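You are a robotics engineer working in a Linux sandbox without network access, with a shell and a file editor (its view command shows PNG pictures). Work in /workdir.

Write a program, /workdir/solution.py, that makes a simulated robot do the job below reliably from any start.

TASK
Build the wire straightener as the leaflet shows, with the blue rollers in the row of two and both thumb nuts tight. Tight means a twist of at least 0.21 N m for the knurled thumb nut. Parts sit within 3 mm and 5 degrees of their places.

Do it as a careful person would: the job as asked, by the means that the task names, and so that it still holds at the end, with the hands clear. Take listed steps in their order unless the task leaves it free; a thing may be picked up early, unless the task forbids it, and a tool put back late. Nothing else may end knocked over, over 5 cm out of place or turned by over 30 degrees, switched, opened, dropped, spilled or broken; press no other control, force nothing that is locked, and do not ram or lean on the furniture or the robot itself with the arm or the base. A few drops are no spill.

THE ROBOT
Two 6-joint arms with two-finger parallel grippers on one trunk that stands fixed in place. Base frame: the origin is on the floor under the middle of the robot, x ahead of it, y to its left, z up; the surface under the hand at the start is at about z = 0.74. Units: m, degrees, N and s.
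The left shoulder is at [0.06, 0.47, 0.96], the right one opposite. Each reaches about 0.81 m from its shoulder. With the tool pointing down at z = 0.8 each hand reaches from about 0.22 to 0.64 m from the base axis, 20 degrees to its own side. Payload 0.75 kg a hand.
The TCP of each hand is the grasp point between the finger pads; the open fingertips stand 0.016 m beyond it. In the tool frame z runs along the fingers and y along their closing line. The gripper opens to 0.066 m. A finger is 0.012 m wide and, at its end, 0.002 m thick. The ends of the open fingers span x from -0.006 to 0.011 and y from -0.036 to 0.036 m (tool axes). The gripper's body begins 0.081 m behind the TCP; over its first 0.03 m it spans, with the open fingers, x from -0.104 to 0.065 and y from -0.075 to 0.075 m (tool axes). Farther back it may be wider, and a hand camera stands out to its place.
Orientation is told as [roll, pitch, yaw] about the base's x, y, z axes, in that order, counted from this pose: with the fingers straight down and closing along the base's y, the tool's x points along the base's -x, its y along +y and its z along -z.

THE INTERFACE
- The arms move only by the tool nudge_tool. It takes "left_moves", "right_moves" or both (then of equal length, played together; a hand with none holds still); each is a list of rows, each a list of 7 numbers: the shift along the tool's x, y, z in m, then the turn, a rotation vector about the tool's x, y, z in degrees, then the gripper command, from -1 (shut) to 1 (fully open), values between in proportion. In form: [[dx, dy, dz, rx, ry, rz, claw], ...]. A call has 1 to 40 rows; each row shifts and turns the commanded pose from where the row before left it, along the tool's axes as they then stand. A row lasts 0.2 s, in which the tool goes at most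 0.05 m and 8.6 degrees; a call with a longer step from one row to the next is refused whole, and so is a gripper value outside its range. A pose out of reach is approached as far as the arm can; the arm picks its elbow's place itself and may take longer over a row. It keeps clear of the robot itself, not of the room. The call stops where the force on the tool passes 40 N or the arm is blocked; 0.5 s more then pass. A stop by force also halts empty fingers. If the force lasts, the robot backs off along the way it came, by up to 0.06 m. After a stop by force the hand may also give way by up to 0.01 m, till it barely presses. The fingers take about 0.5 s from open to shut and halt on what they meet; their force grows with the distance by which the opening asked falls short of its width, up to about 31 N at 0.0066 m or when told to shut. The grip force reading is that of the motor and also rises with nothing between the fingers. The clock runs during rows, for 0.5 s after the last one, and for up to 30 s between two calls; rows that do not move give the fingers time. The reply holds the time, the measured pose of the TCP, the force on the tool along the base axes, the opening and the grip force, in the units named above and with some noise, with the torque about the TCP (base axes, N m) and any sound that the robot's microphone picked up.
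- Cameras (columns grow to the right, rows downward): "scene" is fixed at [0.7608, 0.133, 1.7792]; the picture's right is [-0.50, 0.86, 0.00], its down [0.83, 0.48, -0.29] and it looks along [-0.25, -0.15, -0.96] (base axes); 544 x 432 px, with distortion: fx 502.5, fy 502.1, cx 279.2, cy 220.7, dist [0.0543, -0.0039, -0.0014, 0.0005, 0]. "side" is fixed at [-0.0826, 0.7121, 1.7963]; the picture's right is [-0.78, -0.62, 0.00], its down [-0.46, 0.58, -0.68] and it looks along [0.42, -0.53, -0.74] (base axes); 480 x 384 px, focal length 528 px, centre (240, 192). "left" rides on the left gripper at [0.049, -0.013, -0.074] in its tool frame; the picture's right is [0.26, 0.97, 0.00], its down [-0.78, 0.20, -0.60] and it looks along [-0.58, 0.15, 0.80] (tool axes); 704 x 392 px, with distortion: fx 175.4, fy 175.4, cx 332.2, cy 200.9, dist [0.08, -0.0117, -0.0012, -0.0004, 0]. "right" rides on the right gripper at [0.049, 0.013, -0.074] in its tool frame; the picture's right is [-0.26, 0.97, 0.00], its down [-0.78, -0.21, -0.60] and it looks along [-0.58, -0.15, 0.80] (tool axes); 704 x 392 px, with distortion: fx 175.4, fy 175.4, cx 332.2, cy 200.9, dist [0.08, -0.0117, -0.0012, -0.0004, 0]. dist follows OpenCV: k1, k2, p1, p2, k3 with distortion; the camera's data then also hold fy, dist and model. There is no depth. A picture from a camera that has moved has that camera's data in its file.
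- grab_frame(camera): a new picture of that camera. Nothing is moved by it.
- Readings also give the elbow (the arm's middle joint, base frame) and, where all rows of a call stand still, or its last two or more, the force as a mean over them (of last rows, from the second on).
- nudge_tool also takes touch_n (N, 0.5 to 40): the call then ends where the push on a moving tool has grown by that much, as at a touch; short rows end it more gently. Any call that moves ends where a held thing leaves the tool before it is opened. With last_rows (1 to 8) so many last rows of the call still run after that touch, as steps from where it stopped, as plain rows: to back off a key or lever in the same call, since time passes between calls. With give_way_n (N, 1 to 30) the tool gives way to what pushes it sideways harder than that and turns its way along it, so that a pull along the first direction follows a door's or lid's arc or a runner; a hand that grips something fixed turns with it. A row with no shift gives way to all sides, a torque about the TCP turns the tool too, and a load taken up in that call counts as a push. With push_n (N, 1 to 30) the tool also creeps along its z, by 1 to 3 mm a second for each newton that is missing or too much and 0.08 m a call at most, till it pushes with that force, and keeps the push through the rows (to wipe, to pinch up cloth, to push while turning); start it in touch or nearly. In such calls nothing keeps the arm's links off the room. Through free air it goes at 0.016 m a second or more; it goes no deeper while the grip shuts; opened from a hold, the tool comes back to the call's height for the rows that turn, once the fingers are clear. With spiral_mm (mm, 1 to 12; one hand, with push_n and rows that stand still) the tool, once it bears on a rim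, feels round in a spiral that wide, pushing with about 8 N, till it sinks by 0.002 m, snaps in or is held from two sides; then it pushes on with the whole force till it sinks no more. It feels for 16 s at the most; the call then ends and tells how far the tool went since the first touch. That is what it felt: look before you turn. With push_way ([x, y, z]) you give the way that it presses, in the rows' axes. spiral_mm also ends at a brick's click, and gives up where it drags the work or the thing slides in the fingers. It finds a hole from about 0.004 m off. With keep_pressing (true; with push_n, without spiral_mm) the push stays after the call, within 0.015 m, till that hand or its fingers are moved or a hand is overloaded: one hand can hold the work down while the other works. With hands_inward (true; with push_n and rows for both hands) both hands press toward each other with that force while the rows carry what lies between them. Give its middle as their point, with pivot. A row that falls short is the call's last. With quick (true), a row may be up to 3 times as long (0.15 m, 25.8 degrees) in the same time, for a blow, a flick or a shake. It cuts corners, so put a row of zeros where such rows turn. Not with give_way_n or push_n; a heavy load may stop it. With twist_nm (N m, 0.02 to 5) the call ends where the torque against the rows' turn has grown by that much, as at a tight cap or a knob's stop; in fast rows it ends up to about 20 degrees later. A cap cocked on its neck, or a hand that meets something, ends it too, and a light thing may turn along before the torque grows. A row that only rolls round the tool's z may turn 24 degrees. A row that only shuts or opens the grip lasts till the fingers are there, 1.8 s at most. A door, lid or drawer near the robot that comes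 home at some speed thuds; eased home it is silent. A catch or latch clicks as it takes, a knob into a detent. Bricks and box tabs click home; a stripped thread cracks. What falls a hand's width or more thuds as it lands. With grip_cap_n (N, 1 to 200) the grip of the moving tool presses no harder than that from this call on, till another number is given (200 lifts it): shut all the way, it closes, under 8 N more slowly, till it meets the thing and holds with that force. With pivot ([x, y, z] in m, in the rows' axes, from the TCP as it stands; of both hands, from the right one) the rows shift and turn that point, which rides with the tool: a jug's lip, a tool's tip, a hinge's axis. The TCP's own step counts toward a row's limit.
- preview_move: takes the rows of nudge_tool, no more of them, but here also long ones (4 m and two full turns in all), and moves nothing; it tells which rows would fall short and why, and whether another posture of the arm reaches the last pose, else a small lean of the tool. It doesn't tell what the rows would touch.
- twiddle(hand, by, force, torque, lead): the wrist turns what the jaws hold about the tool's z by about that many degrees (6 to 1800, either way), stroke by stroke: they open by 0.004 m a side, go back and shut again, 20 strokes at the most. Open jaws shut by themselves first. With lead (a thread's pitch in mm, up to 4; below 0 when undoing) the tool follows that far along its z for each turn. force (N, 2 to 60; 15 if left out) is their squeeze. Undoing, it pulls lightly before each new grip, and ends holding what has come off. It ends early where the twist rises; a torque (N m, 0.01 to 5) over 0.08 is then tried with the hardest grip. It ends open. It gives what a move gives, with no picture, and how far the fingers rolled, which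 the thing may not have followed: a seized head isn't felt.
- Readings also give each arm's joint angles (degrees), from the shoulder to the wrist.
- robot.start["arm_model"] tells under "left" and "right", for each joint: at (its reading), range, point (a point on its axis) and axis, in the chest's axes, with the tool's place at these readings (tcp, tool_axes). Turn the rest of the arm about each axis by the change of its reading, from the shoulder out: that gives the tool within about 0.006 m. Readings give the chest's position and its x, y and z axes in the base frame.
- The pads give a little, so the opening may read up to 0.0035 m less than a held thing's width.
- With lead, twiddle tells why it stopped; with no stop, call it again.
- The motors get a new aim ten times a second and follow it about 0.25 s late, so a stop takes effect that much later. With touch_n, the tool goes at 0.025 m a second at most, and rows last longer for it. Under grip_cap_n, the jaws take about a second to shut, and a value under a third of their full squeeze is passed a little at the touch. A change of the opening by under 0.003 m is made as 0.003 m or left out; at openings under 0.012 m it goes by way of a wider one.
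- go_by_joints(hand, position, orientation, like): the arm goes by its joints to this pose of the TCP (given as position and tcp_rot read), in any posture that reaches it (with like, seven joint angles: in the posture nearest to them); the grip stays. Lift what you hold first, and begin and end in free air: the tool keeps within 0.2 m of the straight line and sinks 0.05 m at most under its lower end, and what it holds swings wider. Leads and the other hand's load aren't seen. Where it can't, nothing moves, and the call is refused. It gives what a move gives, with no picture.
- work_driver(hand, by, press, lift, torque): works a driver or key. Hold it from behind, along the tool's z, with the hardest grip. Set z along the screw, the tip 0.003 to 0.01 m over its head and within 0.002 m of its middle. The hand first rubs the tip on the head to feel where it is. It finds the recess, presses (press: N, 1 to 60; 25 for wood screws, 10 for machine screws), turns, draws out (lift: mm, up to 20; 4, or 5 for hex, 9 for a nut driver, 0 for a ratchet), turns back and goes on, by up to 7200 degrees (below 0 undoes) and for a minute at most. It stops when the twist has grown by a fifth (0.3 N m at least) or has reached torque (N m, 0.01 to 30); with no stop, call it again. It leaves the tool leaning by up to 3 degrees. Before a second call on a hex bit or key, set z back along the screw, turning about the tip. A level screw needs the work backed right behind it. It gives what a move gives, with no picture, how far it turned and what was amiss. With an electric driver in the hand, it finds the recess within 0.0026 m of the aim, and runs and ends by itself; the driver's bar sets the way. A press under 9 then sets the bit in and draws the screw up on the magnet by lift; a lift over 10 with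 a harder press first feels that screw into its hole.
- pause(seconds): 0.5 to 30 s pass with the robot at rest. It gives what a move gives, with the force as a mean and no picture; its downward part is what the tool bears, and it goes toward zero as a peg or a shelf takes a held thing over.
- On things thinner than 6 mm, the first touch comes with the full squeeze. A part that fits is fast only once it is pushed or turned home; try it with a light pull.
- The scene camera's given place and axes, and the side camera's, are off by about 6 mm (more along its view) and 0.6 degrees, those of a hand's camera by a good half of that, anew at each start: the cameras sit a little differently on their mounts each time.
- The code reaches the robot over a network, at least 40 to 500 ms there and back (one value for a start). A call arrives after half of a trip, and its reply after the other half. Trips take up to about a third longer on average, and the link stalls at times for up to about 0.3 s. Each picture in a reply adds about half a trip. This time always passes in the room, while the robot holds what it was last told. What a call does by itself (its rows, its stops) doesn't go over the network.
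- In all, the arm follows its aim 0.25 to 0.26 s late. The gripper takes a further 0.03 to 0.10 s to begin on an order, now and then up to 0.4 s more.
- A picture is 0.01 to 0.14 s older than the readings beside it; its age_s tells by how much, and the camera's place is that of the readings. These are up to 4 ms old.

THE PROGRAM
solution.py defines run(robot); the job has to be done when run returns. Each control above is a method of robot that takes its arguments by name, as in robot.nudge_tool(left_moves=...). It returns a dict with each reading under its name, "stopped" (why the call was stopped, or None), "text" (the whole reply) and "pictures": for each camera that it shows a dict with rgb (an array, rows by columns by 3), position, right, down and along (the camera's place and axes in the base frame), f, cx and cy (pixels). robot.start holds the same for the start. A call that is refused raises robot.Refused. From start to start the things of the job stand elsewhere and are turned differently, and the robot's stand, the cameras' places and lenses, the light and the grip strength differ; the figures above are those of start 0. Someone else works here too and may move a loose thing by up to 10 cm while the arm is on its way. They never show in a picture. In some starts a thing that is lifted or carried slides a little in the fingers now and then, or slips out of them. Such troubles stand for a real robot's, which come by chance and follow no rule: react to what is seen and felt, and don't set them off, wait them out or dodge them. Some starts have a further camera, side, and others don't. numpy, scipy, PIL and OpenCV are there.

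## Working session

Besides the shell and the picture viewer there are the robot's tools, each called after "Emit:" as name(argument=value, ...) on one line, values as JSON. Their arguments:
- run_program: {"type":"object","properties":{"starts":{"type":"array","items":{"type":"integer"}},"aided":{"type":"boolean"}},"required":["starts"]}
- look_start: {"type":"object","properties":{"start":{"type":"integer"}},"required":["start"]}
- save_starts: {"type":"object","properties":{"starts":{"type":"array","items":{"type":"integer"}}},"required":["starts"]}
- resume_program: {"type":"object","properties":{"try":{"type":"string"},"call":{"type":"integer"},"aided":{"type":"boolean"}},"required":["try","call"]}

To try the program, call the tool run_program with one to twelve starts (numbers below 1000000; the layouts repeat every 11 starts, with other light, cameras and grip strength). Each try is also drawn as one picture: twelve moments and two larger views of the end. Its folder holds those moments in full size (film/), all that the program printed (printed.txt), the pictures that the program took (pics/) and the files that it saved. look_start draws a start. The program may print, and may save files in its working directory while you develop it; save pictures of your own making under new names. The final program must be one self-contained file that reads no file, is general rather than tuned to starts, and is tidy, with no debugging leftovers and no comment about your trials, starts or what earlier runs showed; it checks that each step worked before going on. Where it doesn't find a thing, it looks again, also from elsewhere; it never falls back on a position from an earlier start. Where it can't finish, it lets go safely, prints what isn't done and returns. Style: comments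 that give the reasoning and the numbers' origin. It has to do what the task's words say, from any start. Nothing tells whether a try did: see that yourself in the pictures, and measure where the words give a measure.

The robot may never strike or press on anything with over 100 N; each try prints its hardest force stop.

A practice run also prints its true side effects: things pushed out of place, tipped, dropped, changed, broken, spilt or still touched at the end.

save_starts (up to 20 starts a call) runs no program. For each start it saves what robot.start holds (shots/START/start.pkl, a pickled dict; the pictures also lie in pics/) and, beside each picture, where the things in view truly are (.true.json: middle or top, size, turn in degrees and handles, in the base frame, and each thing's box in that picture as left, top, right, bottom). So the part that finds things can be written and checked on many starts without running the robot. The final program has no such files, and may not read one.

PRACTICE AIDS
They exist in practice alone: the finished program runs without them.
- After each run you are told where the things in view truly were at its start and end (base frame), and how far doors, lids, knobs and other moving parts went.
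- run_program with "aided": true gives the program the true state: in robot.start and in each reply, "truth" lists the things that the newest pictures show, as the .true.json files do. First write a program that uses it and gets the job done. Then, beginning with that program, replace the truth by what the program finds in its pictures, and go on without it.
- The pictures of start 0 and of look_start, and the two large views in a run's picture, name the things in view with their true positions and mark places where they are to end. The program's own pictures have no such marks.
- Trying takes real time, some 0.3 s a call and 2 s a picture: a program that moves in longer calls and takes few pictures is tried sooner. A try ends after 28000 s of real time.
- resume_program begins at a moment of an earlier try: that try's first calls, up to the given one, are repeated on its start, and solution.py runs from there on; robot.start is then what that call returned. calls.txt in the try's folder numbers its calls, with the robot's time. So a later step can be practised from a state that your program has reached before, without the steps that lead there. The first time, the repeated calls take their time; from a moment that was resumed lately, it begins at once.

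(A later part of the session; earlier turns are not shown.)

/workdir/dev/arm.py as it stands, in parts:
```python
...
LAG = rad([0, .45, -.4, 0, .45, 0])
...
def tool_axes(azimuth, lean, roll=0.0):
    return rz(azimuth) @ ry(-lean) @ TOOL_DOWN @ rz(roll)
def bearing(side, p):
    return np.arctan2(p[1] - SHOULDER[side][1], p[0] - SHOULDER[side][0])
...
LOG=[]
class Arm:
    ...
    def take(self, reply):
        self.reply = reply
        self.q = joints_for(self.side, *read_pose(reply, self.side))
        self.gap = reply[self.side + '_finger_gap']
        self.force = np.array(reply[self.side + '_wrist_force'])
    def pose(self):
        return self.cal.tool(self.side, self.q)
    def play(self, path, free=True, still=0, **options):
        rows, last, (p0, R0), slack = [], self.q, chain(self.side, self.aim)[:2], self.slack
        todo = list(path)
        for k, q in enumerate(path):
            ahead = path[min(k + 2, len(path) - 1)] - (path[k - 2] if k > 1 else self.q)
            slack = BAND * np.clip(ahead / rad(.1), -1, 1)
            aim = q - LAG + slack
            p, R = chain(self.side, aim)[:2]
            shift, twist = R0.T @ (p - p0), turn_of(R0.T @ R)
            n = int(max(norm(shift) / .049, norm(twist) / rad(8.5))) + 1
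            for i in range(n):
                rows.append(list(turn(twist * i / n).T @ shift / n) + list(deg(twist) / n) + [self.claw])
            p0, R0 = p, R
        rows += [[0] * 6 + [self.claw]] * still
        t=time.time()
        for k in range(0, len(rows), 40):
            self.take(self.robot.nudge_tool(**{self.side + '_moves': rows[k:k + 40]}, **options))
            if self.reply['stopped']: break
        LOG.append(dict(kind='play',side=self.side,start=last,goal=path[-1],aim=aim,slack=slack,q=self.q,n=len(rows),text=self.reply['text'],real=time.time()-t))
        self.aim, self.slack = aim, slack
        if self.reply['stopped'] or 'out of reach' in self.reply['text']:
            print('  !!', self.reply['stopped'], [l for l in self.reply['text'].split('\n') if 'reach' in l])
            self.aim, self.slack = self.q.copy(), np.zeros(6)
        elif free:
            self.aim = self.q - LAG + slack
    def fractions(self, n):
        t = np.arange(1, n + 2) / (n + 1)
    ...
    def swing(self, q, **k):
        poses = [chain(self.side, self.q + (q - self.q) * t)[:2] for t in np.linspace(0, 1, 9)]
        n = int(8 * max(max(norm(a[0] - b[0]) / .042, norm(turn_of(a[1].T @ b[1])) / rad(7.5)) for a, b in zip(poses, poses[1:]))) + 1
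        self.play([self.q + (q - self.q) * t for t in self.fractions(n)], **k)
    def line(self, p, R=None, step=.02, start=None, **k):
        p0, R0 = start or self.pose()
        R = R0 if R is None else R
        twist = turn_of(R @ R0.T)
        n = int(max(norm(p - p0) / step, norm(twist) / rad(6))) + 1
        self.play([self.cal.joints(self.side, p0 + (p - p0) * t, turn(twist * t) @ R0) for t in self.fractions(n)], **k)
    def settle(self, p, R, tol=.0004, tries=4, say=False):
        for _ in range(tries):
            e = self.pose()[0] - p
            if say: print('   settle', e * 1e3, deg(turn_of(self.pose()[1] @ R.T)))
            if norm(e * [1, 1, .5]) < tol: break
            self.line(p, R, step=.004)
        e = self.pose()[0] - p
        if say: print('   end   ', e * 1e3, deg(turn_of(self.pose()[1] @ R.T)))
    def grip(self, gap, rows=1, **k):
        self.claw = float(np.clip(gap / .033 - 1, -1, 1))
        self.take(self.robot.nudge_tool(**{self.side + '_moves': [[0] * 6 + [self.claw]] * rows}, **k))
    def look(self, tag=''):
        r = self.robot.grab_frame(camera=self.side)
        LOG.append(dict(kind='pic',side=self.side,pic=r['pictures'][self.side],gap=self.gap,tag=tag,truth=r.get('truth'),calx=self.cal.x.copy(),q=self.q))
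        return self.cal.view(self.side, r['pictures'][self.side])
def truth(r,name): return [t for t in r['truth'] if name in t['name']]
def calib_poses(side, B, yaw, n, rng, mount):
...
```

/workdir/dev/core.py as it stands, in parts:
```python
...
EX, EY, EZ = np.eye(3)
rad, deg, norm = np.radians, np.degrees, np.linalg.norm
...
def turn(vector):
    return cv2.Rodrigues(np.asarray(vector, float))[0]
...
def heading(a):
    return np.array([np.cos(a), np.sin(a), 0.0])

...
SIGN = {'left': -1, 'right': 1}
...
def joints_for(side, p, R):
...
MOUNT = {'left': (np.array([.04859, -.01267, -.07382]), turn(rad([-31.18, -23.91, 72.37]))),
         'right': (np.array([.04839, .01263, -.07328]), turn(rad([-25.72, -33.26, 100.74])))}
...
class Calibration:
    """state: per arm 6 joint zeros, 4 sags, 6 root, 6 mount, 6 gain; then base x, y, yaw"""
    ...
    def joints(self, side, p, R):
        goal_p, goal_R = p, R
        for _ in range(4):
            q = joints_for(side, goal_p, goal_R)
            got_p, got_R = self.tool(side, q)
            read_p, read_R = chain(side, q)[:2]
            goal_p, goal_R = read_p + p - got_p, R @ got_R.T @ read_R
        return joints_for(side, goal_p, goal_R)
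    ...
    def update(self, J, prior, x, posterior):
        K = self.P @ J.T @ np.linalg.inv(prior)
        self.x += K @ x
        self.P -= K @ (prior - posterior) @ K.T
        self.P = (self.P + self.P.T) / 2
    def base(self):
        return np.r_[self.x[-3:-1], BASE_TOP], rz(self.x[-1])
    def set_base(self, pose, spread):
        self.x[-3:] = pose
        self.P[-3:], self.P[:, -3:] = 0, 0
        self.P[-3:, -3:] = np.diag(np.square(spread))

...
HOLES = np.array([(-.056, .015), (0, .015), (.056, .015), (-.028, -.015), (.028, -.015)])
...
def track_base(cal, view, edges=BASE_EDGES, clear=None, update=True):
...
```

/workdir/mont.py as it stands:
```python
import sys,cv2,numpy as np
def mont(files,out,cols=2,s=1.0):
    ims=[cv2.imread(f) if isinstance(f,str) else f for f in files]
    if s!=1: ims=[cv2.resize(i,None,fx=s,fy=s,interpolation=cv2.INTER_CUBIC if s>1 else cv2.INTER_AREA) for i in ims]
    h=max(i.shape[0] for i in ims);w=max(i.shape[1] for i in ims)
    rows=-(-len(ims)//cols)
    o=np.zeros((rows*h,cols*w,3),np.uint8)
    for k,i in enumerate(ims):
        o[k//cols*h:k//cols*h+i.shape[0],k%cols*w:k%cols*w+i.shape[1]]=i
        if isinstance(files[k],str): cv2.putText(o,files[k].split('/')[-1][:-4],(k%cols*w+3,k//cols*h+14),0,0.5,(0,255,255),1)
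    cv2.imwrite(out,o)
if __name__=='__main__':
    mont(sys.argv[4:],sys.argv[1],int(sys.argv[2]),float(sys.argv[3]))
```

View /workdir/v/m.png

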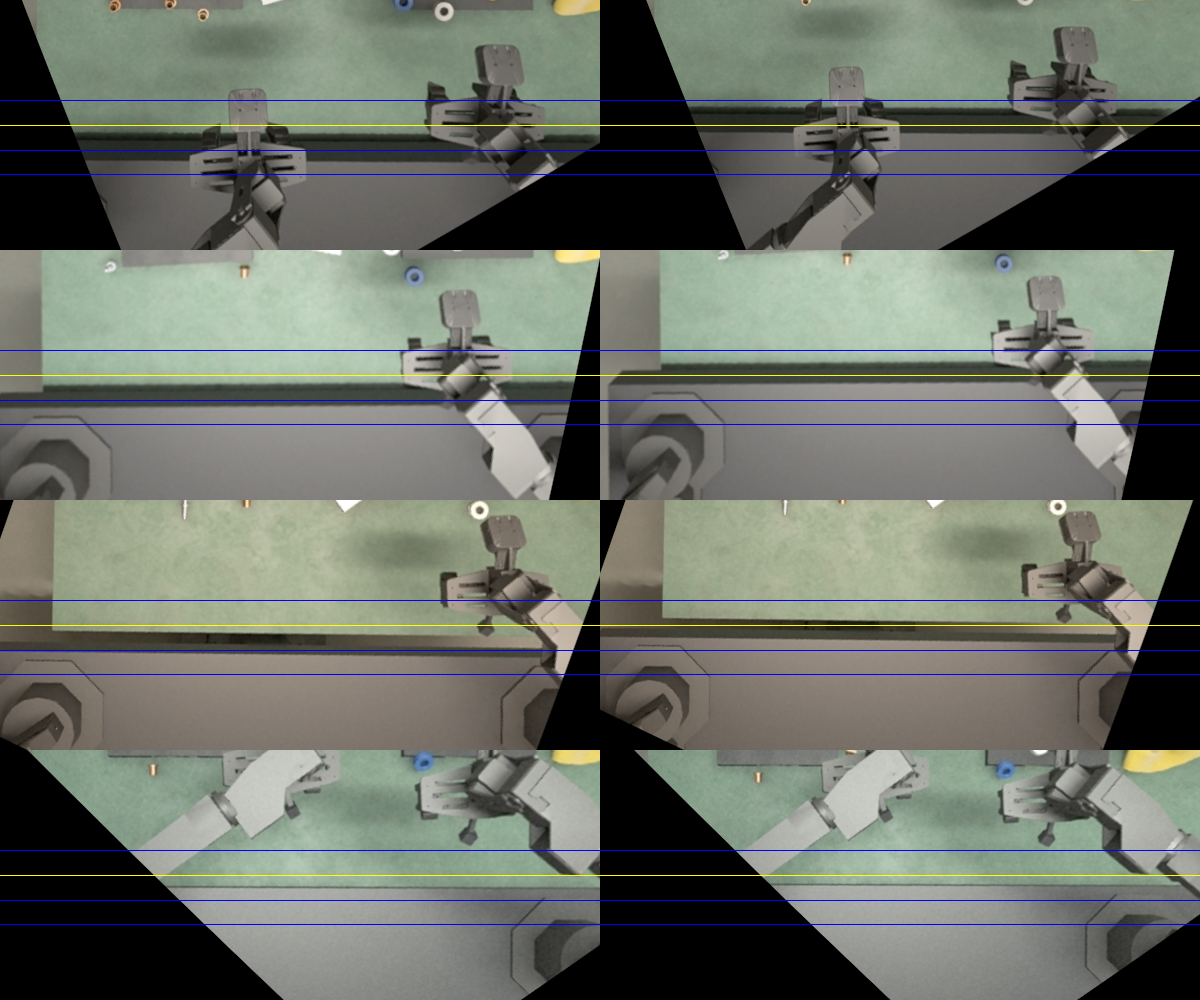

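```bash
cd /workdir/dev && sed -i 's/^LAG = .*/LAG = rad([0, .15, 0, 0, 0, 0])/; s/^BAND = .*/BAND = rad([.22, .62, .38, .05, .05, .1])/' arm.py && python3 - <<'E'
s=open('arm.py').read()
s=s.replace("""        elif free:
            self.aim = self.q - LAG + slack
""","""        elif free:
            self.aim = self.aim + free * (self.q - LAG + slack - self.aim)
""").replace("def play(self, path, free=True,","def play(self, path, free=.25,")
s=s.replace("LOG.append(dict(kind='pic',side=self.side,pic=r['pictures'][self.side],","LOG.append(dict(kind='pic',side=self.side,call=self.robot.n,")
s+='''
class Counted:
    def __init__(s, robot): s.__dict__.update(robot=robot, n=0, start=robot.start, Refused=robot.Refused)
    def __getattr__(s, name):
        def call(**k):
            s.n += 1
            return getattr(s.robot, name)(**k)
        return call
def save(name, robot, cal, arms, **more):
    print('checkpoint', name, robot.n)
    pickle.dump((cal, {s: (a.aim, a.slack, a.claw) for s, a in arms.items()}, more), open(name + '.pkl', 'wb'))
def load(path, robot):
    cal, st, more = pickle.load(open(path, 'rb'))
    arms = {s: Arm(robot, s, cal) for s in SIGN}
    for s, a in arms.items(): a.aim, a.slack, a.claw = st[s]
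    return cal, arms, more
def park(a): a.swing(joints_for(a.side, np.array([.3, -.42 * SIGN[a.side], .98]), tool_axes(0, 0)))
def extra(r): return ' | '.join(l for l in r['text'].split('\\n') if not l.startswith(('left_', 'right_', 'chest', 'time_s')) and 'joints allow' not in l)
'''
open('arm.py','w').write(s)
E
cat > ../solution.py <<'E'
import sys
sys.path.insert(0,'/workdir/dev')
from arm import *
def run(robot):
  try: main(Counted(robot))
  finally: pickle.dump(LOG,open('log.pkl','wb'))
def main(robot):
    rng=np.random.default_rng(0)
    cal=Calibration();b=truth(robot.start,'base')[0]
    cal.set_base([*b['centre'][:2],rad(b['yaw'])],[.0005,.0005,.005]);B,Rb=cal.base()
    arms={s:Arm(robot,s,cal) for s in SIGN};L,Rr=arms['left'],arms['right']
    park(L)
    for a in (Rr,L):
        for q in calib_poses(a.side,B,cal.x[-1],5,rng,MOUNT[a.side]):
            a.swing(q);v,x,hit,seen,m=track_base(cal,a.look('cal'))
        if a is Rr: park(a)
    P=np.array([.33,0,.87]);R=tool_axes(bearing('left',P),rad(20))
    L.swing(cal.joints('left',P,R))
    for k in range(4):
        print('target',k);L.settle(P+rng.normal(0,.002,3)*(k>0),R,tol=.0002,tries=3,say=True)
    B,Rb=cal.base();S=min((B+Rb@[s*.094,0,0] for s in (-1,1)),key=lambda s:s[0])
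    R=tool_axes(bearing('left',S),rad(15),rad(-35));G=S+[0,0,.012]-R@[.003,0,.012]
    print('closing',R[:,1])
    L.grip(.04);L.swing(cal.joints('left',G+[0,0,.06],R));L.settle(G+[0,0,.06],R,.001);L.line(G,R,.012);L.settle(G,R,.001)
    L.grip(0)
    for w in ([.42,.04],[.36,-.01],[.30,-.055],[.25,-.075],[.22,-.075]):
        S1=np.array([*w,S[2]]);G1=S1+[0,0,.012]-R@[.003,0,.012]
        L.line(G1,R,.01,free=0);L.look('drag');print(w,(L.pose()[0]-G1)*1e3,L.force,L.gap,[(t['centre'],t['yaw']) for t in truth(LOG[-1],'base')])
    L.line(*L.pose(),free=0);L.grip(.04);L.line(L.pose()[0]+[0,0,.08],R)
    L.swing(cal.joints('left',np.array([.33,-.02,.89]),tool_axes(rad(-90),0)));L.look('after')
    b=truth(LOG[-1],'base')[0];cal.set_base([*b['centre'][:2],rad(b['yaw'])],[.003,.003,.02]);B=cal.base()[0]
    for a in (L,Rr):
        for d in (-.03,.03):
            P=B+[d,0,.1];az=bearing(a.side,P);P=P+heading(az)*.02
            a.swing(cal.joints(a.side,P,tool_axes(az,rad(25 if a is L else 8))))
            v,x,hit,seen,m=track_base(cal,a.look('after'));print(hit.sum(),seen.sum(),x[:3]*1e3,deg(x[3:]),cal.x[-3:]*[1e3,1e3,57.3])
        park(a)
    save('dragged',robot,cal,arms)
E
python3 -c "
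from arm import *
for r in (-35,35): print(r,tool_axes(rad(-43),rad(15),rad(r))[:,1])"
```

```text
-35 [ 0.15  0.98 -0.15]
35 [0.96 0.22 0.15]
```

```bash
cd /workdir && sed -i 's/rad(15),rad(-35))/rad(15),rad(20))/' solution.py
```

```text
(no output)
```

Emit:
run_program(starts=[0], aided=true)

```text
start 0: the program ran to its end; ended at 103 s after 68 calls; force stops 0; side effects: none; picture: runs/009_start0/film.png
truly, at the start (base frame, m): straightener base middle [0.504, -0.013, 0.77], turned -74.0 degrees; steel axle middle [0.576, 0.393, 0.762], turned -8.0 degrees; flanged bronze bush middle [0.444, 0.262, 0.768], turned 22.0 degrees; white guide roller middle [0.532, -0.225, 0.766], turned 158.0 degrees; steel axle middle [0.644, 0.267, 0.762], turned -125.0 degrees; flanged bronze bush middle [0.438, 0.371, 0.768], turned 150.0 degrees; white guide roller middle [0.432, -0.269, 0.766], turned -94.0 degrees; steel axle middle [0.641, 0.198, 0.762], turned 25.0 degrees; flanged bronze bush middle [0.587, 0.187, 0.768], turned 121.0 degrees; white guide roller middle [0.532, -0.365, 0.766], turned 53.0 degrees; steel axle middle [0.643, 0.39, 0.762], turned 133.0 degrees; flanged bronze bush middle [0.558, 0.144, 0.768], turned 68.0 degrees; blue guide roller middle [0.496, -0.293, 0.766], turned -153.0 degrees; steel axle middle [0.673, 0.157, 0.748], turned 78.0 degrees; flanged bronze bush middle [0.415, 0.199, 0.75], turned -53.0 degrees; blue guide roller middle [0.45, -0.191, 0.766], turned 46.0 degrees
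truly, at the end (base frame, m): straightener base middle [0.356, -0.062, 0.77], turned -6.0 degrees; steel axle middle [0.576, 0.393, 0.762], turned -8.0 degrees; flanged bronze bush middle [0.444, 0.262, 0.768], turned 22.0 degrees; white guide roller middle [0.532, -0.225, 0.766], turned 158.0 degrees; steel axle middle [0.644, 0.267, 0.762], turned -125.0 degrees; flanged bronze bush middle [0.438, 0.371, 0.768], turned 150.0 degrees; white guide roller middle [0.432, -0.269, 0.766], turned -94.0 degrees; steel axle middle [0.641, 0.198, 0.762], turned 25.0 degrees; flanged bronze bush middle [0.587, 0.187, 0.768], turned 121.0 degrees; white guide roller middle [0.532, -0.365, 0.766], turned 53.0 degrees; steel axle middle [0.643, 0.39, 0.762], turned 133.0 degrees; flanged bronze bush middle [0.558, 0.144, 0.768], turned 68.0 degrees; blue guide roller middle [0.496, -0.293, 0.766], turned -153.0 degrees; steel axle middle [0.673, 0.157, 0.748], turned 78.0 degrees; flanged bronze bush middle [0.415, 0.199, 0.75], turned -53.0 degrees; blue guide roller middle [0.45, -0.191, 0.766], turned 46.0 degrees
target 0
   settle [-0.14  1.06 -1.83] [ 0.27 -0.19 -0.  ]
   settle [-0.23  1.78 -1.52] [ 0.49  0.04 -0.03]
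   settle [ 0.54  0.54 -0.65] [ 0.05 -0.2   0.06]
   end    [0.76 0.16 0.45] [ 0.14 -0.15 -0.03]
target 1
   settle [ 0.35 -0.31 -1.12] [ 0.14 -0.15 -0.03]
   settle [ 0.44 -0.42 -0.93] [ 0.05 -0.2  -0.03]
   settle [-0.03  0.81 -1.1 ] [ 0.41 -0.01 -0.02]
   end    [-0.03  0.71 -0.9 ] [ 0.41 -0.01 -0.02]
target 2
   settle [-2.05 -0.99  0.7 ] [ 0.41 -0.01 -0.02]
   settle [ 0.59 -0.42  0.96] [ 0.14 -0.14 -0.13]
   settle [ 0.47 -0.34  0.05] [-0.04 -0.23 -0.14]
   end    [-0.15 -0.53  0.03] [-0.17  0.01  0.05]
target 3
   settle [ 1.94 -1.55  2.83] [-0.17  0.01  0.05]
   settle [ 1.19 -0.07 -0.56] [-0.17  0.02  0.03]
   settle [ 0.42  1.26 -1.03] [0.18 0.21 0.04]
   end    [ 0.44  0.36 -0.13] [0.14 0.07 0.08]
closing [0.88 0.46 0.09]
[0.42, 0.04] [34.18 30.58 -0.75] [9.  6.  0.4] 0.0159 [([0.491, -0.014, 0.77], -67.0)]
[0.36, -0.01] [34.28 30.32 -1.53] [-0.3 17.3  6.7] 0.0156 [([0.46, -0.04, 0.77], -44.0)]
[0.3, -0.055] [35.07 17.57 -1.25] [ 7.3  6.4 -0.1] 0.0153 [([0.42, -0.062, 0.77], -21.0)]
[0.25, -0.075] [53.35 18.81 -0.3 ] [11.   6.   0.2] 0.0138 [([0.39, -0.066, 0.77], -12.0)]
  !! None ["left hand out of reach, approached as far as the arm can: row 9 (row 9: the arm would meet the robot's body; short by 0.005 m and 0.0 degrees)"]
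[0.22, -0.075] [67.2  19.52  0.47] [15.4 -1.4 -2.3] 0.0132 [([0.368, -0.061, 0.77], -9.0)]
163 179 [-0.26  0.88 -0.68] [ 0.09 -0.02 -0.31] [356.3  -62.22  -5.7 ]
101 114 [ 0.09 -0.12 -0.11] [-0.01 -0.03 -0.02] [356.17 -62.14  -5.68]
162 204 [ 0.57  0.22 -0.83] [ 0.03 -0.1   0.1 ] [355.55 -62.21  -5.75]
113 136 [ 0.01 -0.05 -0.01] [ 0.02 -0.03  0.05] [355.52 -62.21  -5.76]
checkpoint dragged 68
```

```bash
cd /workdir && cat > dev/mech.py <<'E'
from arm import *
PAD=np.array([.003,0,.012])
def over(a,P,R,h=.07):
    p=a.pose()[0]
    if p[2]<.85: a.line(np.r_[p[:2],.86],step=.03)
    G=P-R@PAD
    a.swing(a.cal.joints(a.side,np.r_[G[:2],max(.86,G[2]+h)],R))
    return G
def pick(a,P,lean,width,roll=0,tag=''):
    R=tool_axes(bearing(a.side,P),rad(lean),rad(roll))
    a.grip(min(.066,width+.016));G=over(a,P,R)
    a.line(G+[0,0,.03],R);a.settle(G+[0,0,.03],R,.001,2);a.look('before'+tag)
    a.line(G,R,.01);a.settle(G,R,.0006,3)
    p0=a.pose();a.grip(0);p,R=a.pose();print('  picked gap',a.gap,'err',(p-G)*1e3,'moved',(p-p0[0])*1e3)
    held=(R.T@(P-p),R.T@EZ)
    a.line(p+[0,0,.06],R,.015);a.look('held'+tag)
    return held
def aimat(a,held,P,roll=0,az=None):
    lean=np.arccos(-held[1][2]);R=tool_axes(bearing(a.side,P) if az is None else az,lean,rad(roll))
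    u=R@held[1];R=turn(np.cross(u,EZ))@R;u=R@held[1];R=turn(np.cross(u,EZ))@R
    return P-R@held[0],R
def where(a,held,P):
    p,R=a.pose();return (p+R@held[0]-P)*1e3
def insert(a,held,P,depth,off=(0,0),spiral=4,push=10,clear=.003,roll=0,az=None,plain=True,tag=''):
    G,R=aimat(a,held,P,roll,az);G=G+[*off,0]
    over(a,G+R@PAD,R);H=G+[0,0,depth+clear]
    a.line(H+[0,0,.01],R);a.line(H,R,.005);a.settle(H,R,.0005,4);print('  hover',where(a,held,P),a.force);a.look('hover'+tag)
    if plain:
        a.line(G,R,.004,free=0);print('  plain',where(a,held,P),a.force)
    else:
        a.line(G+[0,0,depth-.001],R,.004,free=0)
    if where(a,held,P)[2]>2.5:
        t=time.time();t0=a.reply['time_s']
        a.take(robot_call(a,[[0]*6+[a.claw]]*3,push_n=push,spiral_mm=spiral,push_way=list(a.pose()[1].T@-EZ)))
        print('  spiral',where(a,held,P),a.force,a.gap,'%.1f s %.1f real'%(a.reply['time_s']-t0,time.time()-t),extra(a.reply))
        a.aim,a.slack=a.q.copy(),np.zeros(6)
    a.look('in'+tag)
def robot_call(a,rows,**k): return a.robot.nudge_tool(**{a.side+'_moves':rows},**k)
def release(a,width):
    p=a.pose()[0];a.grip(width+.008,2);print('  released moved',(a.pose()[0]-p)*1e3,extra(a.reply));a.line(a.pose()[0]+[0,0,.05],step=.015,free=1);a.look('done')
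    B=a.cal.base()[0]
    print('  truth',[(t['name'][-4:],t['centre'],t.get('tilt')) for t in LOG[-1]['truth'] if norm(np.array(t['centre'][:2])-p[:2])<.025])
def hole(cal,k):
    B,Rb=cal.base();return B+Rb@[*HOLES[k],0]
E
cat > solution.py <<'E'
import sys
sys.path.insert(0,'/workdir/dev')
from mech import *
def run(robot):
  try: main(Counted(robot))
  finally: pickle.dump(LOG,open('log.pkl','wb'))
def main(robot):
    cal,arms,_=load('/workdir/runs/009_start0/dragged.pkl',robot);robot.n=68;L=arms['left']
    for k,(xy,off,plain) in enumerate([((.576,.393),(0,0),1),((.643,.39),(0,0),1),((.644,.267),(.002,0),0),((.641,.198),(0,.002),0)]):
        print('axle',k)
        held=pick(L,np.array([*xy,.74+.029]),22,.012)
        insert(L,held,hole(cal,k)+[0,0,.017],.012,off,plain=plain);release(L,.012)
    save('axles',robot,cal,arms)
E
```

```text
(no output)
```

Emit:
resume_program(try="009_start0", call=68, aided=true)

```text
start 0: the program ran to its end; ended at 277 s after 114 calls; force stops 0; side effects: none; picture: runs/010_start0/film.png
truly, at the start (base frame, m): straightener base middle [0.504, -0.013, 0.77], turned -74.0 degrees; steel axle middle [0.576, 0.393, 0.762], turned -8.0 degrees; flanged bronze bush middle [0.444, 0.262, 0.768], turned 22.0 degrees; white guide roller middle [0.532, -0.225, 0.766], turned 158.0 degrees; steel axle middle [0.644, 0.267, 0.762], turned -125.0 degrees; flanged bronze bush middle [0.438, 0.371, 0.768], turned 150.0 degrees; white guide roller middle [0.432, -0.269, 0.766], turned -94.0 degrees; steel axle middle [0.641, 0.198, 0.762], turned 25.0 degrees; flanged bronze bush middle [0.587, 0.187, 0.768], turned 121.0 degrees; white guide roller middle [0.532, -0.365, 0.766], turned 53.0 degrees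; steel axle middle [0.643, 0.39, 0.762], turned 133.0 degrees; flanged bronze bush middle [0.558, 0.144, 0.768], turned 68.0 degrees; blue guide roller middle [0.496, -0.293, 0.766], turned -153.0 degrees; steel axle middle [0.673, 0.157, 0.748], turned 78.0 degrees; flanged bronze bush middle [0.415, 0.199, 0.75], turned -53.0 degrees; blue guide roller middle [0.45, -0.191, 0.766], turned 46.0 degrees
truly, at the end (base frame, m): straightener base middle [0.356, -0.062, 0.77], turned -6.0 degrees; steel axle middle [0.302, -0.041, 0.768], turned -62.0 degrees; flanged bronze bush middle [0.444, 0.262, 0.768], turned 22.0 degrees; white guide roller middle [0.532, -0.225, 0.766], turned 158.0 degrees; steel axle middle [0.413, -0.053, 0.768], turned -159.0 degrees; flanged bronze bush middle [0.438, 0.371, 0.768], turned 150.0 degrees; white guide roller middle [0.432, -0.269, 0.766], turned -94.0 degrees; steel axle middle [0.326, -0.074, 0.768], turned -13.0 degrees; flanged bronze bush middle [0.587, 0.187, 0.768], turned 121.0 degrees; white guide roller middle [0.532, -0.365, 0.766], turned 53.0 degrees; steel axle middle [0.357, -0.047, 0.768], turned 82.0 degrees; flanged bronze bush middle [0.558, 0.144, 0.768], turned 68.0 degrees; blue guide roller middle [0.496, -0.293, 0.766], turned -153.0 degrees; steel axle middle [0.673, 0.157, 0.748], turned 78.0 degrees; flanged bronze bush middle [0.415, 0.199, 0.75], turned -53.0 degrees; blue guide roller middle [0.45, -0.191, 0.766], turned 46.0 degrees
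axle 0
  picked gap 0.0105 err [-0.88 -1.43 -0.69] moved [0.09 0.49 0.2 ]
  hover [ 0.82  0.81 12.91] [ 0.5 -0.8 -1.2]
  plain [ 1.51 -0.08  2.51] [0.5 1.  0.3]
  spiral [ 2.6  -1.42 -2.16] [-5.   6.  12.1] 0.0105 17.6 s 33.9 real the left tool went since the first touch: [0.0006, -0.0004, -0.002]
  released moved [-0.25  0.72  0.03] 
  truth [('axle', [0.302, -0.041, 0.768], 0)]
axle 1
  picked gap 0.0105 err [-1.98 -0.62 -2.18] moved [-1.5   0.55 -0.47]
  hover [-0.47  0.54 13.33] [ 1.4 -3.1 -1.1]
  plain [ 1.44 -1.06  0.54] [0.6 0.1 1.3]
  released moved [ 0.1   0.21 -0.89] 
  truth [('base', [0.356, -0.062, 0.77], 0), ('axle', [0.357, -0.047, 0.768], 0)]
axle 2
  picked gap 0.0105 err [-0.65  1.3  -0.99] moved [ 0.64  1.12 -0.17]
  hover [ 3.58  0.03 14.73] [ 0.5 -1.5 -2. ]
  spiral [-1.18 -0.33  0.77] [ 0.5 -0.6  3.2] 0.0105 6.5 s 13.2 real the left tool went since the first touch: [-0.0049, 0.0005, -0.012] | stopped in row 3 (left hand): it sank and bears again, or is held from two sides; the commanded pose is now the measured one
  released moved [-0.13 -0.12 -1.12] 
  truth [('axle', [0.413, -0.053, 0.768], 0)]
axle 3
  picked gap 0.0105 err [ 1.4  -0.8   0.56] moved [ 0.31  0.39 -0.3 ]
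  hover [ 1.69  2.03 15.29] [ 1.3 -2.7 -0.9]
  spiral [-1.79  3.43  3.64] [-0.5 -0.4  0.1] 0.0105 6.0 s 10.5 real the left tool went since the first touch: [-0.004, 0.0032, -0.0086] | stopped in row 3 (left hand): it sank and bears again, or is held from two sides; the commanded pose is now the measured one
  released moved [ 0.79 -0.53  0.48] 
  truth [('axle', [0.326, -0.074, 0.768], 0)]
checkpoint axles 182
```

```bash
cd /workdir && cat > solution.py <<'E'
import sys
sys.path.insert(0,'/workdir/dev')
from mech import *
def run(robot):
  try: main(Counted(robot))
  finally: pickle.dump(LOG,open('log.pkl','wb'))
def main(robot):
    cal,arms,_=load('/workdir/runs/010_start0/axles.pkl',robot);robot.n=182;L=arms['left'];Rr=arms['right']
    for k,(xyz,off,plain) in enumerate([((.444,.262,.758),(0,0),1),((.438,.371,.758),(.001,0),1),((.587,.187,.758),(0,.0015),1),((.558,.144,.758),(-.001,-.001),1)]):
        print('bush',k)
        held=pick(L,np.array(xyz)+[0,0,.013],22,.016)
        insert(L,held,hole(cal,k)+[0,0,.016],.030,off,plain=plain);release(L,.016)
    park(L)
    for k,(xyz,off,plain) in enumerate([((.532,-.225,.758),(0,0),1),((.432,-.269,.758),(.001,0),1),((.532,-.365,.758),(0,.0015),1),((.496,-.293,.758),(-.001,-.001),1)]):
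        print('roller',k)
        held=pick(Rr,np.array(xyz)+[0,0,.009],0,.036)
        insert(Rr,held,hole(cal,k)+[0,0,.015],.027,off,plain=plain,az=cal.x[-1]);release(Rr,.035)
    save('rollers',robot,cal,arms)
    Rr.grip(.066)
    for P,az in (((.57,-.29,.86),0),((.56,-.25,.86),20),((.47,-.39,.83),0),((.47,-.35,.83),30)):
        Rr.swing(cal.joints('right',np.array(P),tool_axes(rad(az),0)));Rr.look('plate')
    save('looked',robot,cal,arms)
E
```

```text
(no output)
```

Emit:
resume_program(try="010_start0", call=182, aided=true)

```text
start 0: the program ran to its end; ended at 669 s after 233 calls; force stops 0; side effects: none; picture: runs/011_start0/film.png
truly, at the start (base frame, m): straightener base middle [0.504, -0.013, 0.77], turned -74.0 degrees; steel axle middle [0.576, 0.393, 0.762], turned -8.0 degrees; flanged bronze bush middle [0.444, 0.262, 0.768], turned 22.0 degrees; white guide roller middle [0.532, -0.225, 0.766], turned 158.0 degrees; steel axle middle [0.644, 0.267, 0.762], turned -125.0 degrees; flanged bronze bush middle [0.438, 0.371, 0.768], turned 150.0 degrees; white guide roller middle [0.432, -0.269, 0.766], turned -94.0 degrees; steel axle middle [0.641, 0.198, 0.762], turned 25.0 degrees; flanged bronze bush middle [0.587, 0.187, 0.768], turned 121.0 degrees; white guide roller middle [0.532, -0.365, 0.766], turned 53.0 degrees; steel axle middle [0.643, 0.39, 0.762], turned 133.0 degrees; flanged bronze bush middle [0.558, 0.144, 0.768], turned 68.0 degrees; blue guide roller middle [0.496, -0.293, 0.766], turned -153.0 degrees; steel axle middle [0.673, 0.157, 0.748], turned 78.0 degrees; flanged bronze bush middle [0.415, 0.199, 0.75], turned -53.0 degrees; blue guide roller middle [0.45, -0.191, 0.766],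 turned 46.0 degrees
truly, at the end (base frame, m): straightener base middle [0.356, -0.062, 0.77], turned -6.0 degrees; steel axle middle [0.302, -0.041, 0.768], turned -43.0 degrees; flanged bronze bush middle [0.302, -0.042, 0.772], turned -20.0 degrees; white guide roller middle [0.301, -0.042, 0.773], turned 128.0 degrees; steel axle middle [0.413, -0.053, 0.768], turned -152.0 degrees; flanged bronze bush middle [0.358, -0.047, 0.772], turned 110.0 degrees; white guide roller middle [0.36, -0.046, 0.786], turned -124.0 degrees; steel axle middle [0.326, -0.074, 0.768], turned -9.0 degrees; flanged bronze bush middle [0.413, -0.053, 0.772], turned 94.0 degrees; white guide roller middle [0.417, -0.05, 0.785], turned -39.0 degrees; steel axle middle [0.357, -0.047, 0.768], turned 84.0 degrees; flanged bronze bush middle [0.593, 0.182, 0.768], turned 97.0 degrees; blue guide roller middle [0.325, -0.073, 0.77], turned -179.0 degrees; steel axle middle [0.673, 0.157, 0.748], turned 78.0 degrees; flanged bronze bush middle [0.415, 0.199, 0.75], turned -53.0 degrees; blue guide roller middle [0.45, -0.191, 0.766], turned 46.0 degrees
-1.67 -0.36] [-6.8  9.  15.4] 0.0147 17.6 s 38.5 real the left tool went since the first touch: [0.0006, -0.0003, -0.0018]
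  released moved [-0.12 -0.51  0.28] 
  truth [('axle', [0.413, -0.053, 0.768], 0), ('bush', [0.413, -0.053, 0.772], 0)]
bush 3
  picked gap 0.0 err [ 0.71 -0.18  0.3 ] moved [-0.1  0.   0.1]
  hover [-0.08  0.36 30.87] [ 0.   0.3 -1.2]
  plain [ 2.09 -5.9  24.34] [-6.3 10.3 19.2]
  spiral [ 0.37 -1.49 23.35] [ 0.1  0.  10.1] 0.0 17.0 s 33.9 real the left tool went since the first touch: [-0.0018, 0.0044, -0.0009]
  released moved [ 1.27 -1.45  1.36] 
  truth [('axle', [0.326, -0.074, 0.768], 0)]
roller 0
  picked gap 0.0348 err [-0.17  0.01 -0.06] moved [0.3 0.2 0.1]
  hover [ 0.49  0.   30.05] [-0.4 -0.4 -0.2]
  plain [ 1.92  0.33 15.55] [-5.  -8.8 22.2]
  spiral [ 0.77 -2.31 -0.39] [-0.2 -1.  -0.7] 0.0348 3.3 s 9.3 real the right tool went since the first touch: [-0.0014, -0.0032, -0.0154] | stopped in row 3 (right hand): it sank and bears again, or is held from two sides; the commanded pose is now the measured one
  released moved [0.52 0.69 0.23] 
  truth [('axle', [0.302, -0.042, 0.768], 0), ('bush', [0.302, -0.042, 0.772], 0), ('ller', [0.301, -0.042, 0.773], 0)]
roller 1
  picked gap 0.0348 err [-0.32 -0.05 -0.33] moved [-0.1 -0.1  0.1]
  hover [ 0.36  0.21 28.05] [ 1.7  2.7 -2.3]
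  plain [ 2.49  1.35 18.26] [-4.4 -6.4 17.7]
  spiral [ 3.    1.85 18.16] [ 1.5  1.7 10.2] 0.0348 17.1 s 45.1 real the right tool went since the first touch: [0.0004, 0.0006, 0.0]
  released moved [-2.15 -1.72 -3.38] 
  truth [('base', [0.356, -0.062, 0.77], 0), ('bush', [0.357, -0.048, 0.772], 0), ('ller', [0.359, -0.047, 0.786], 17), ('axle', [0.357, -0.047, 0.768], 0)]
roller 2
  picked gap 0.0345 err [-0.07  0.51 -0.29] moved [-0.3  -0.69 -0.32]
  hover [ 0.45  0.14 26.81] [ 0.4  1.  -0.7]
  plain [ 2.55  2.06 18.5 ] [-5.  -7.7 20.3]
  spiral [ 1.81  4.21 18.98] [ 3.1 -1.6  9.5] 0.0345 17.0 s 44.6 real the right tool went since the first touch: [-0.0006, 0.0022, 0.0007]
  released moved [-8.12  4.58 -3.88] 
  truth [('axle', [0.413, -0.053, 0.768], 0), ('bush', [0.413, -0.053, 0.772], 0), ('ller', [0.417, -0.05, 0.785], 32)]
roller 3
  picked gap 0.0345 err [0.39 0.71 0.61] moved [0.71 0.48 0.13]
  hover [-0.75 -0.93 28.69] [ 2.2  2.  -2.1]
  plain [ 0.5  -0.27  1.59] [-2.3 -0.2  1.6]
  released moved [-0.62  0.11 -1.02] 
  truth [('axle', [0.326, -0.074, 0.768], 0), ('ller', [0.325, -0.073, 0.77], 4)]
checkpoint rollers 406
checkpoint looked 415
```

```bash
cd /workdir && head -20 runs/011_start0/printed.txt; python3 - <<'E'
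import pickle
L=pickle.load(open('runs/011_start0/log.pkl','rb'))
print([(l['call'],l['tag']) for l in L if l['kind']=='pic'])
E
ls runs/011_start0/pics | grep png | tr '\n' ' '
```

```text
bush 0
  picked gap 0.0147 err [-1.59  0.93 -0.47] moved [ 0.03  0.23 -0.09]
  hover [ 1.2   0.94 32.89] [-0.4  2.6 -0.8]
  plain [ 2.37 -5.82 14.49] [-4.   5.5 15. ]
  spiral [ 1.69 -4.45  8.35] [-0.8 -0.2 -0.7] 0.015 11.7 s 24.1 real the left tool went since the first touch: [-0.0005, 0.0013, -0.0062] | stopped in row 3 (left hand): it sank and bears again, or is held from two sides; the commanded pose is now the measured one
  released moved [-0.53 -0.8   0.48] 
  truth [('axle', [0.301, -0.041, 0.768], 0), ('bush', [0.301, -0.041, 0.772], 0)]
bush 1
  picked gap 0.015 err [ 0.78 -2.39  1.03] moved [ 0.87 -0.64  0.67]
  hover [ 1.93  0.03 31.82] [ 1.8 -2.9 -1.4]
  plain [1.93 0.31 1.97] [-0.3  0.8  2.4]
  released moved [-0.4   0.92 -3.07] 
  truth [('base', [0.356, -0.062, 0.77], 0), ('bush', [0.357, -0.047, 0.772], 0), ('axle', [0.357, -0.047, 0.768], 0)]
bush 2
  picked gap 0.0147 err [-0.4  -0.37  0.27] moved [ 0.5  -0.11  0.19]
  hover [ 0.1   3.01 29.92] [-0.1  0.6 -0.8]
  plain [0.01 0.16 2.53] [-1.4  1.4  1.2]
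  spiral [ 1.54 -1.67 -0.36] [-6.8  9.  15.4] 0.0147 17.6 s 38.5 real the left tool went since the first touch: [0.0006, -0.0003, -0.0018]
  released moved [-0.12 -0.51  0.28] 
  truth [('axle', [0.413, -0.053, 0.768], 0), ('bush', [0.413, -0.053, 0.772], 0)]
[(189, 'before'), (196, 'held'), (205, 'hover'), (208, 'in'), (211, 'done'), (218, 'before'), (225, 'held'), (234, 'hover'), (236, 'in'), (239, 'done'), (246, 'before'), (253, 'held'), (262, 'hover'), (265, 'in'), (268, 'done'), (275, 'before'), (282, 'held'), (291, 'hover'), (294, 'in'), (297, 'done'), (304, 'before'), (309, 'held'), (317, 'hover'), (320, 'in'), (323, 'done'), (330, 'before'), (336, 'held'), (345, 'hover'), (348, 'in'), (351, 'done'), (358, 'before'), (365, 'held'), (374, 'hover'), (377, 'in'), (380, 'done'), (387, 'before'), (392, 'held'), (401, 'hover'), (403, 'in'), (406, 'done'), (409, 'plate'), (411, 'plate'), (413, 'plate'), (415, 'plate')]
219_left.png 226_left.png 234_left.png 244_left.png 247_left.png 251_left.png 258_left.png 266_left.png 275_left.png 277_left.png 280_left.png 288_left.png 295_left.png 305_left.png 309_left.png 312_left.png 319_left.png 326_left.png 336_left.png 340_left.png 343_left.png 350_right.png 355_right.png 364_right.png 367_right.png 370_right.png 377_right.png 384_right.png 393_right.png 397_right.png 400_right.png 407_right.png 414_right.png 424_right.png 427_right.png 430_right.png 438_right.png 443_right.png 452_right.png 454_right.png 457_right.png 460_right.png 463_right.png 465_right.png 467_right.png 
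```

```bash
cd /workdir && cat > crop.py <<'E'
import sys,cv2
from mont import mont
# crop.py dir cols scale x0 y0 x1 y1 names...
d,cols,s=sys.argv[1],int(sys.argv[2]),float(sys.argv[3]);x0,y0,x1,y1=map(int,sys.argv[4:8])
import glob
ims=[]
for n in sys.argv[8:]:
    f=sorted(glob.glob(f'runs/{d}/pics/{n}_*.png'))[0]
    im=cv2.resize(cv2.imread(f)[y0:y1,x0:x1],None,fx=s,fy=s,interpolation=cv2.INTER_CUBIC)
    im=(255*(im/255.)**.75).astype('uint8')
    cv2.putText(im,n,(3,14),0,.5,(0,255,255),1);ims.append(im)
mont(ims,'v/m.png',cols)
E
python3 crop.py 011_start0 4 1.8 220 40 450 270 226 234 244 247 319 326 355 364 384 393 397 400 424 427 430 454
```

```text
(no output)
```

View /workdir/v/m.png

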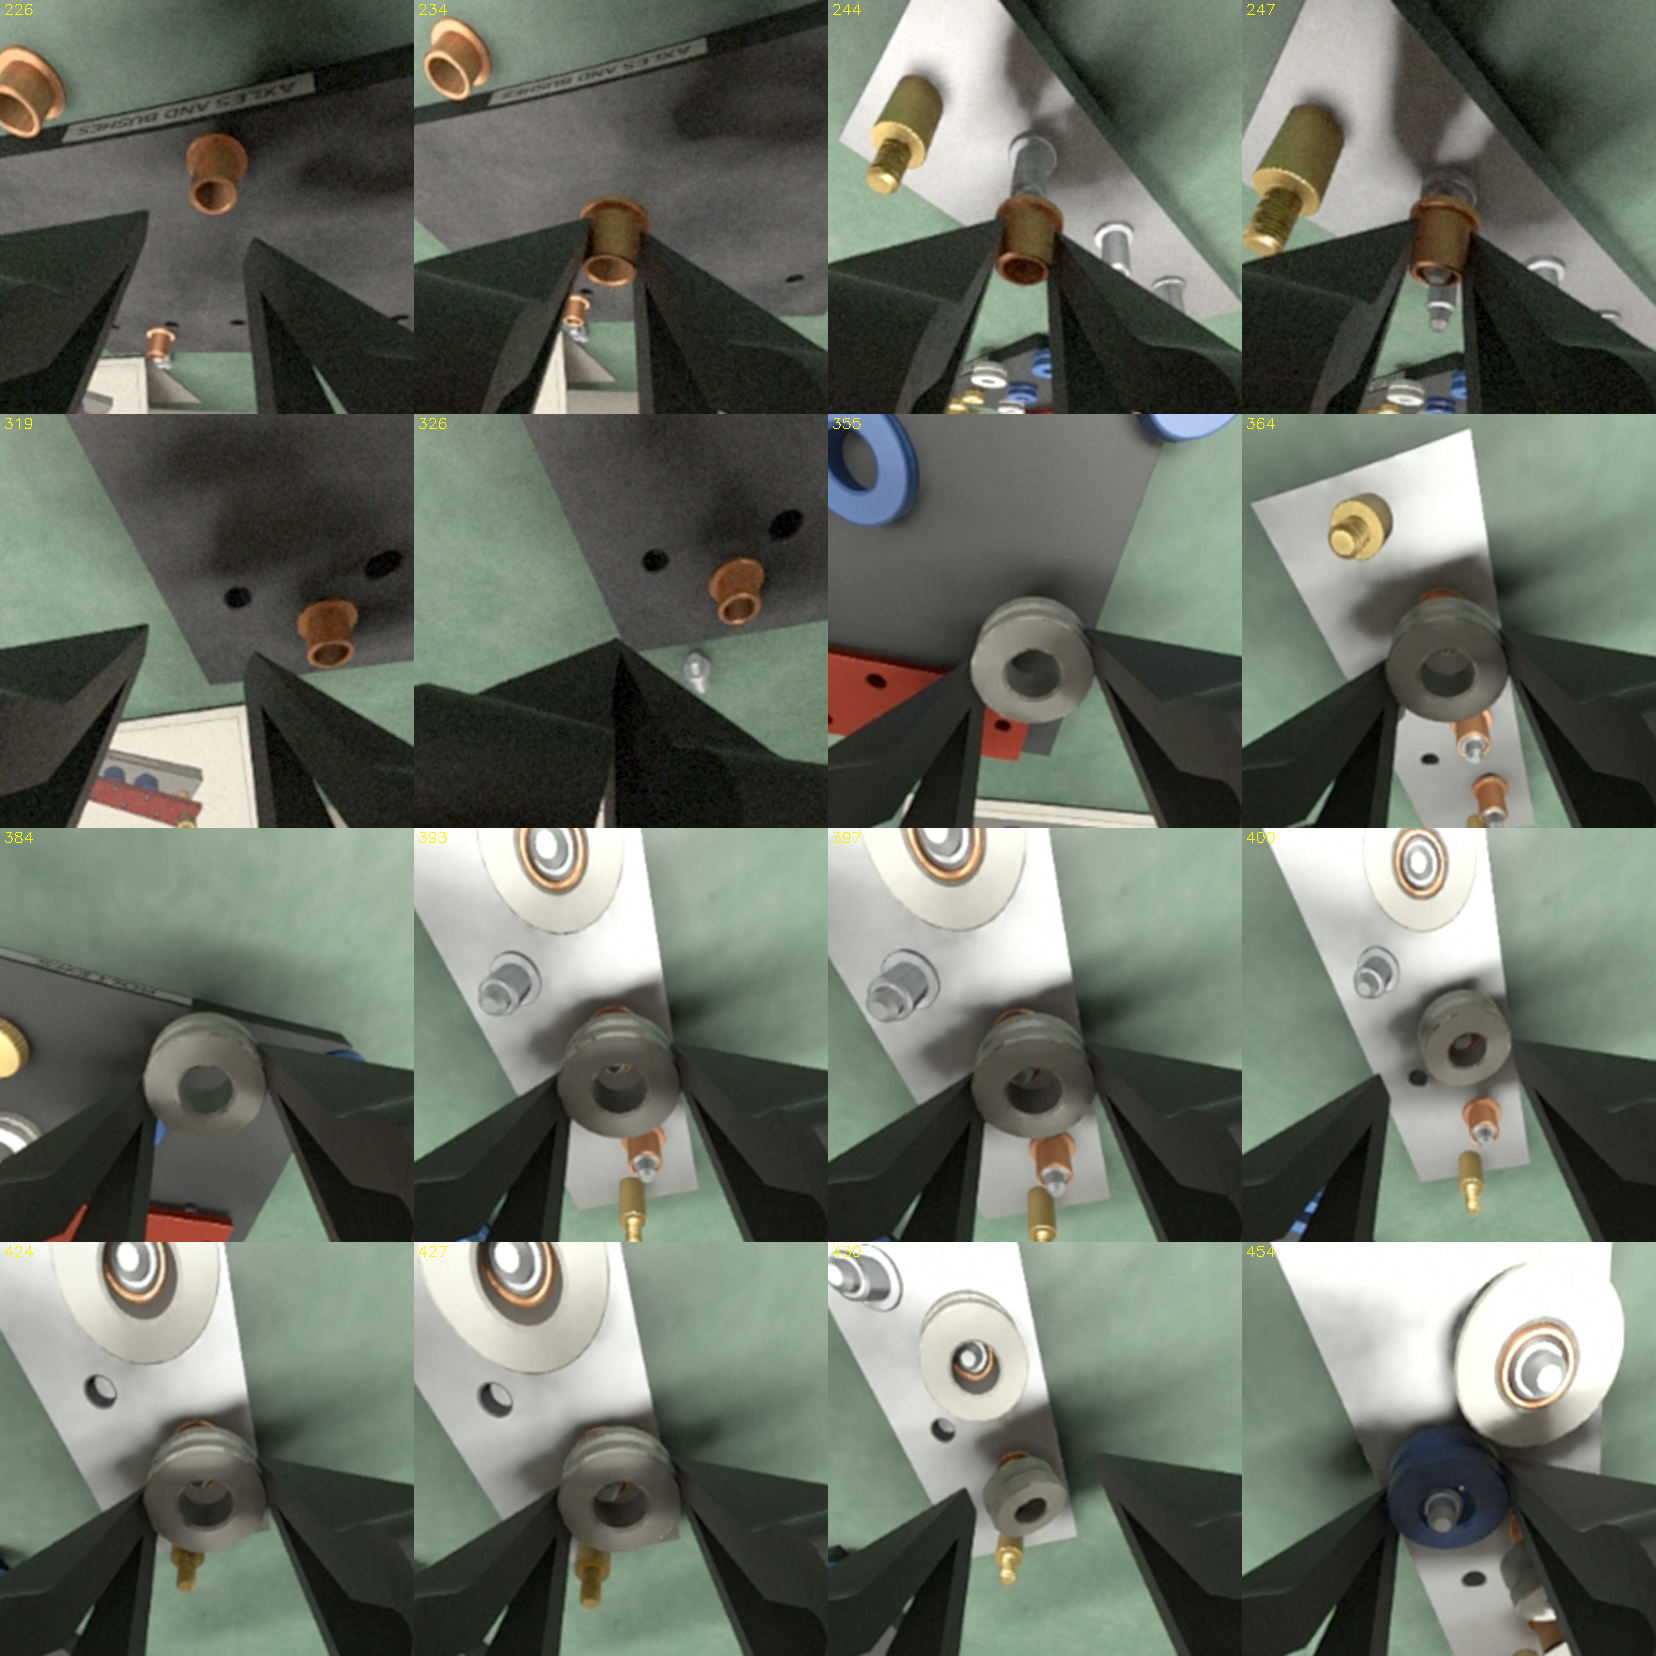

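```bash
cd /workdir && cat > solution.py <<'E'
import sys
sys.path.insert(0,'/workdir/dev')
from mech import *
def run(robot):
    robot=Counted(robot)
    cal,arms,_=load('/workdir/runs/009_start0/dragged.pkl',robot);a=arms['right']
    P=np.array([.36,-.15,.82]);R=tool_axes(bearing('right',P),0)
    a.swing(cal.joints('right',P+[0,0,.03],R));a.line(P,R,.005)
    p0,q0=a.pose()[0],a.q
    def show(t,r):
        a.take(r);print(t,(a.pose()[0]-p0)*1e3,deg(a.q-q0))
    for k in range(5): show('pause',robot.pause(seconds=1))
    for k in range(5): show('zero ',robot_call(a,[[0]*6+[1]]))
    for k in range(7): show('updown',robot_call(a,[[0,0,-.01,0,0,0,1]]*3+[[0,0,.003,0,0,0,1]]*10))
    for k in range(4): show('updown+still',robot_call(a,[[0,0,-.01,0,0,0,1]]*3+[[0,0,.003,0,0,0,1]]*10+[[0]*6+[1]]*4))
    for k in range(14): show('y.5',robot_call(a,[[0,.0005,0,0,0,0,1]]))
    for k in range(10): show('z.5',robot_call(a,[[0,0,.0005,0,0,0,1]]))
E
```

```text
(no output)
```

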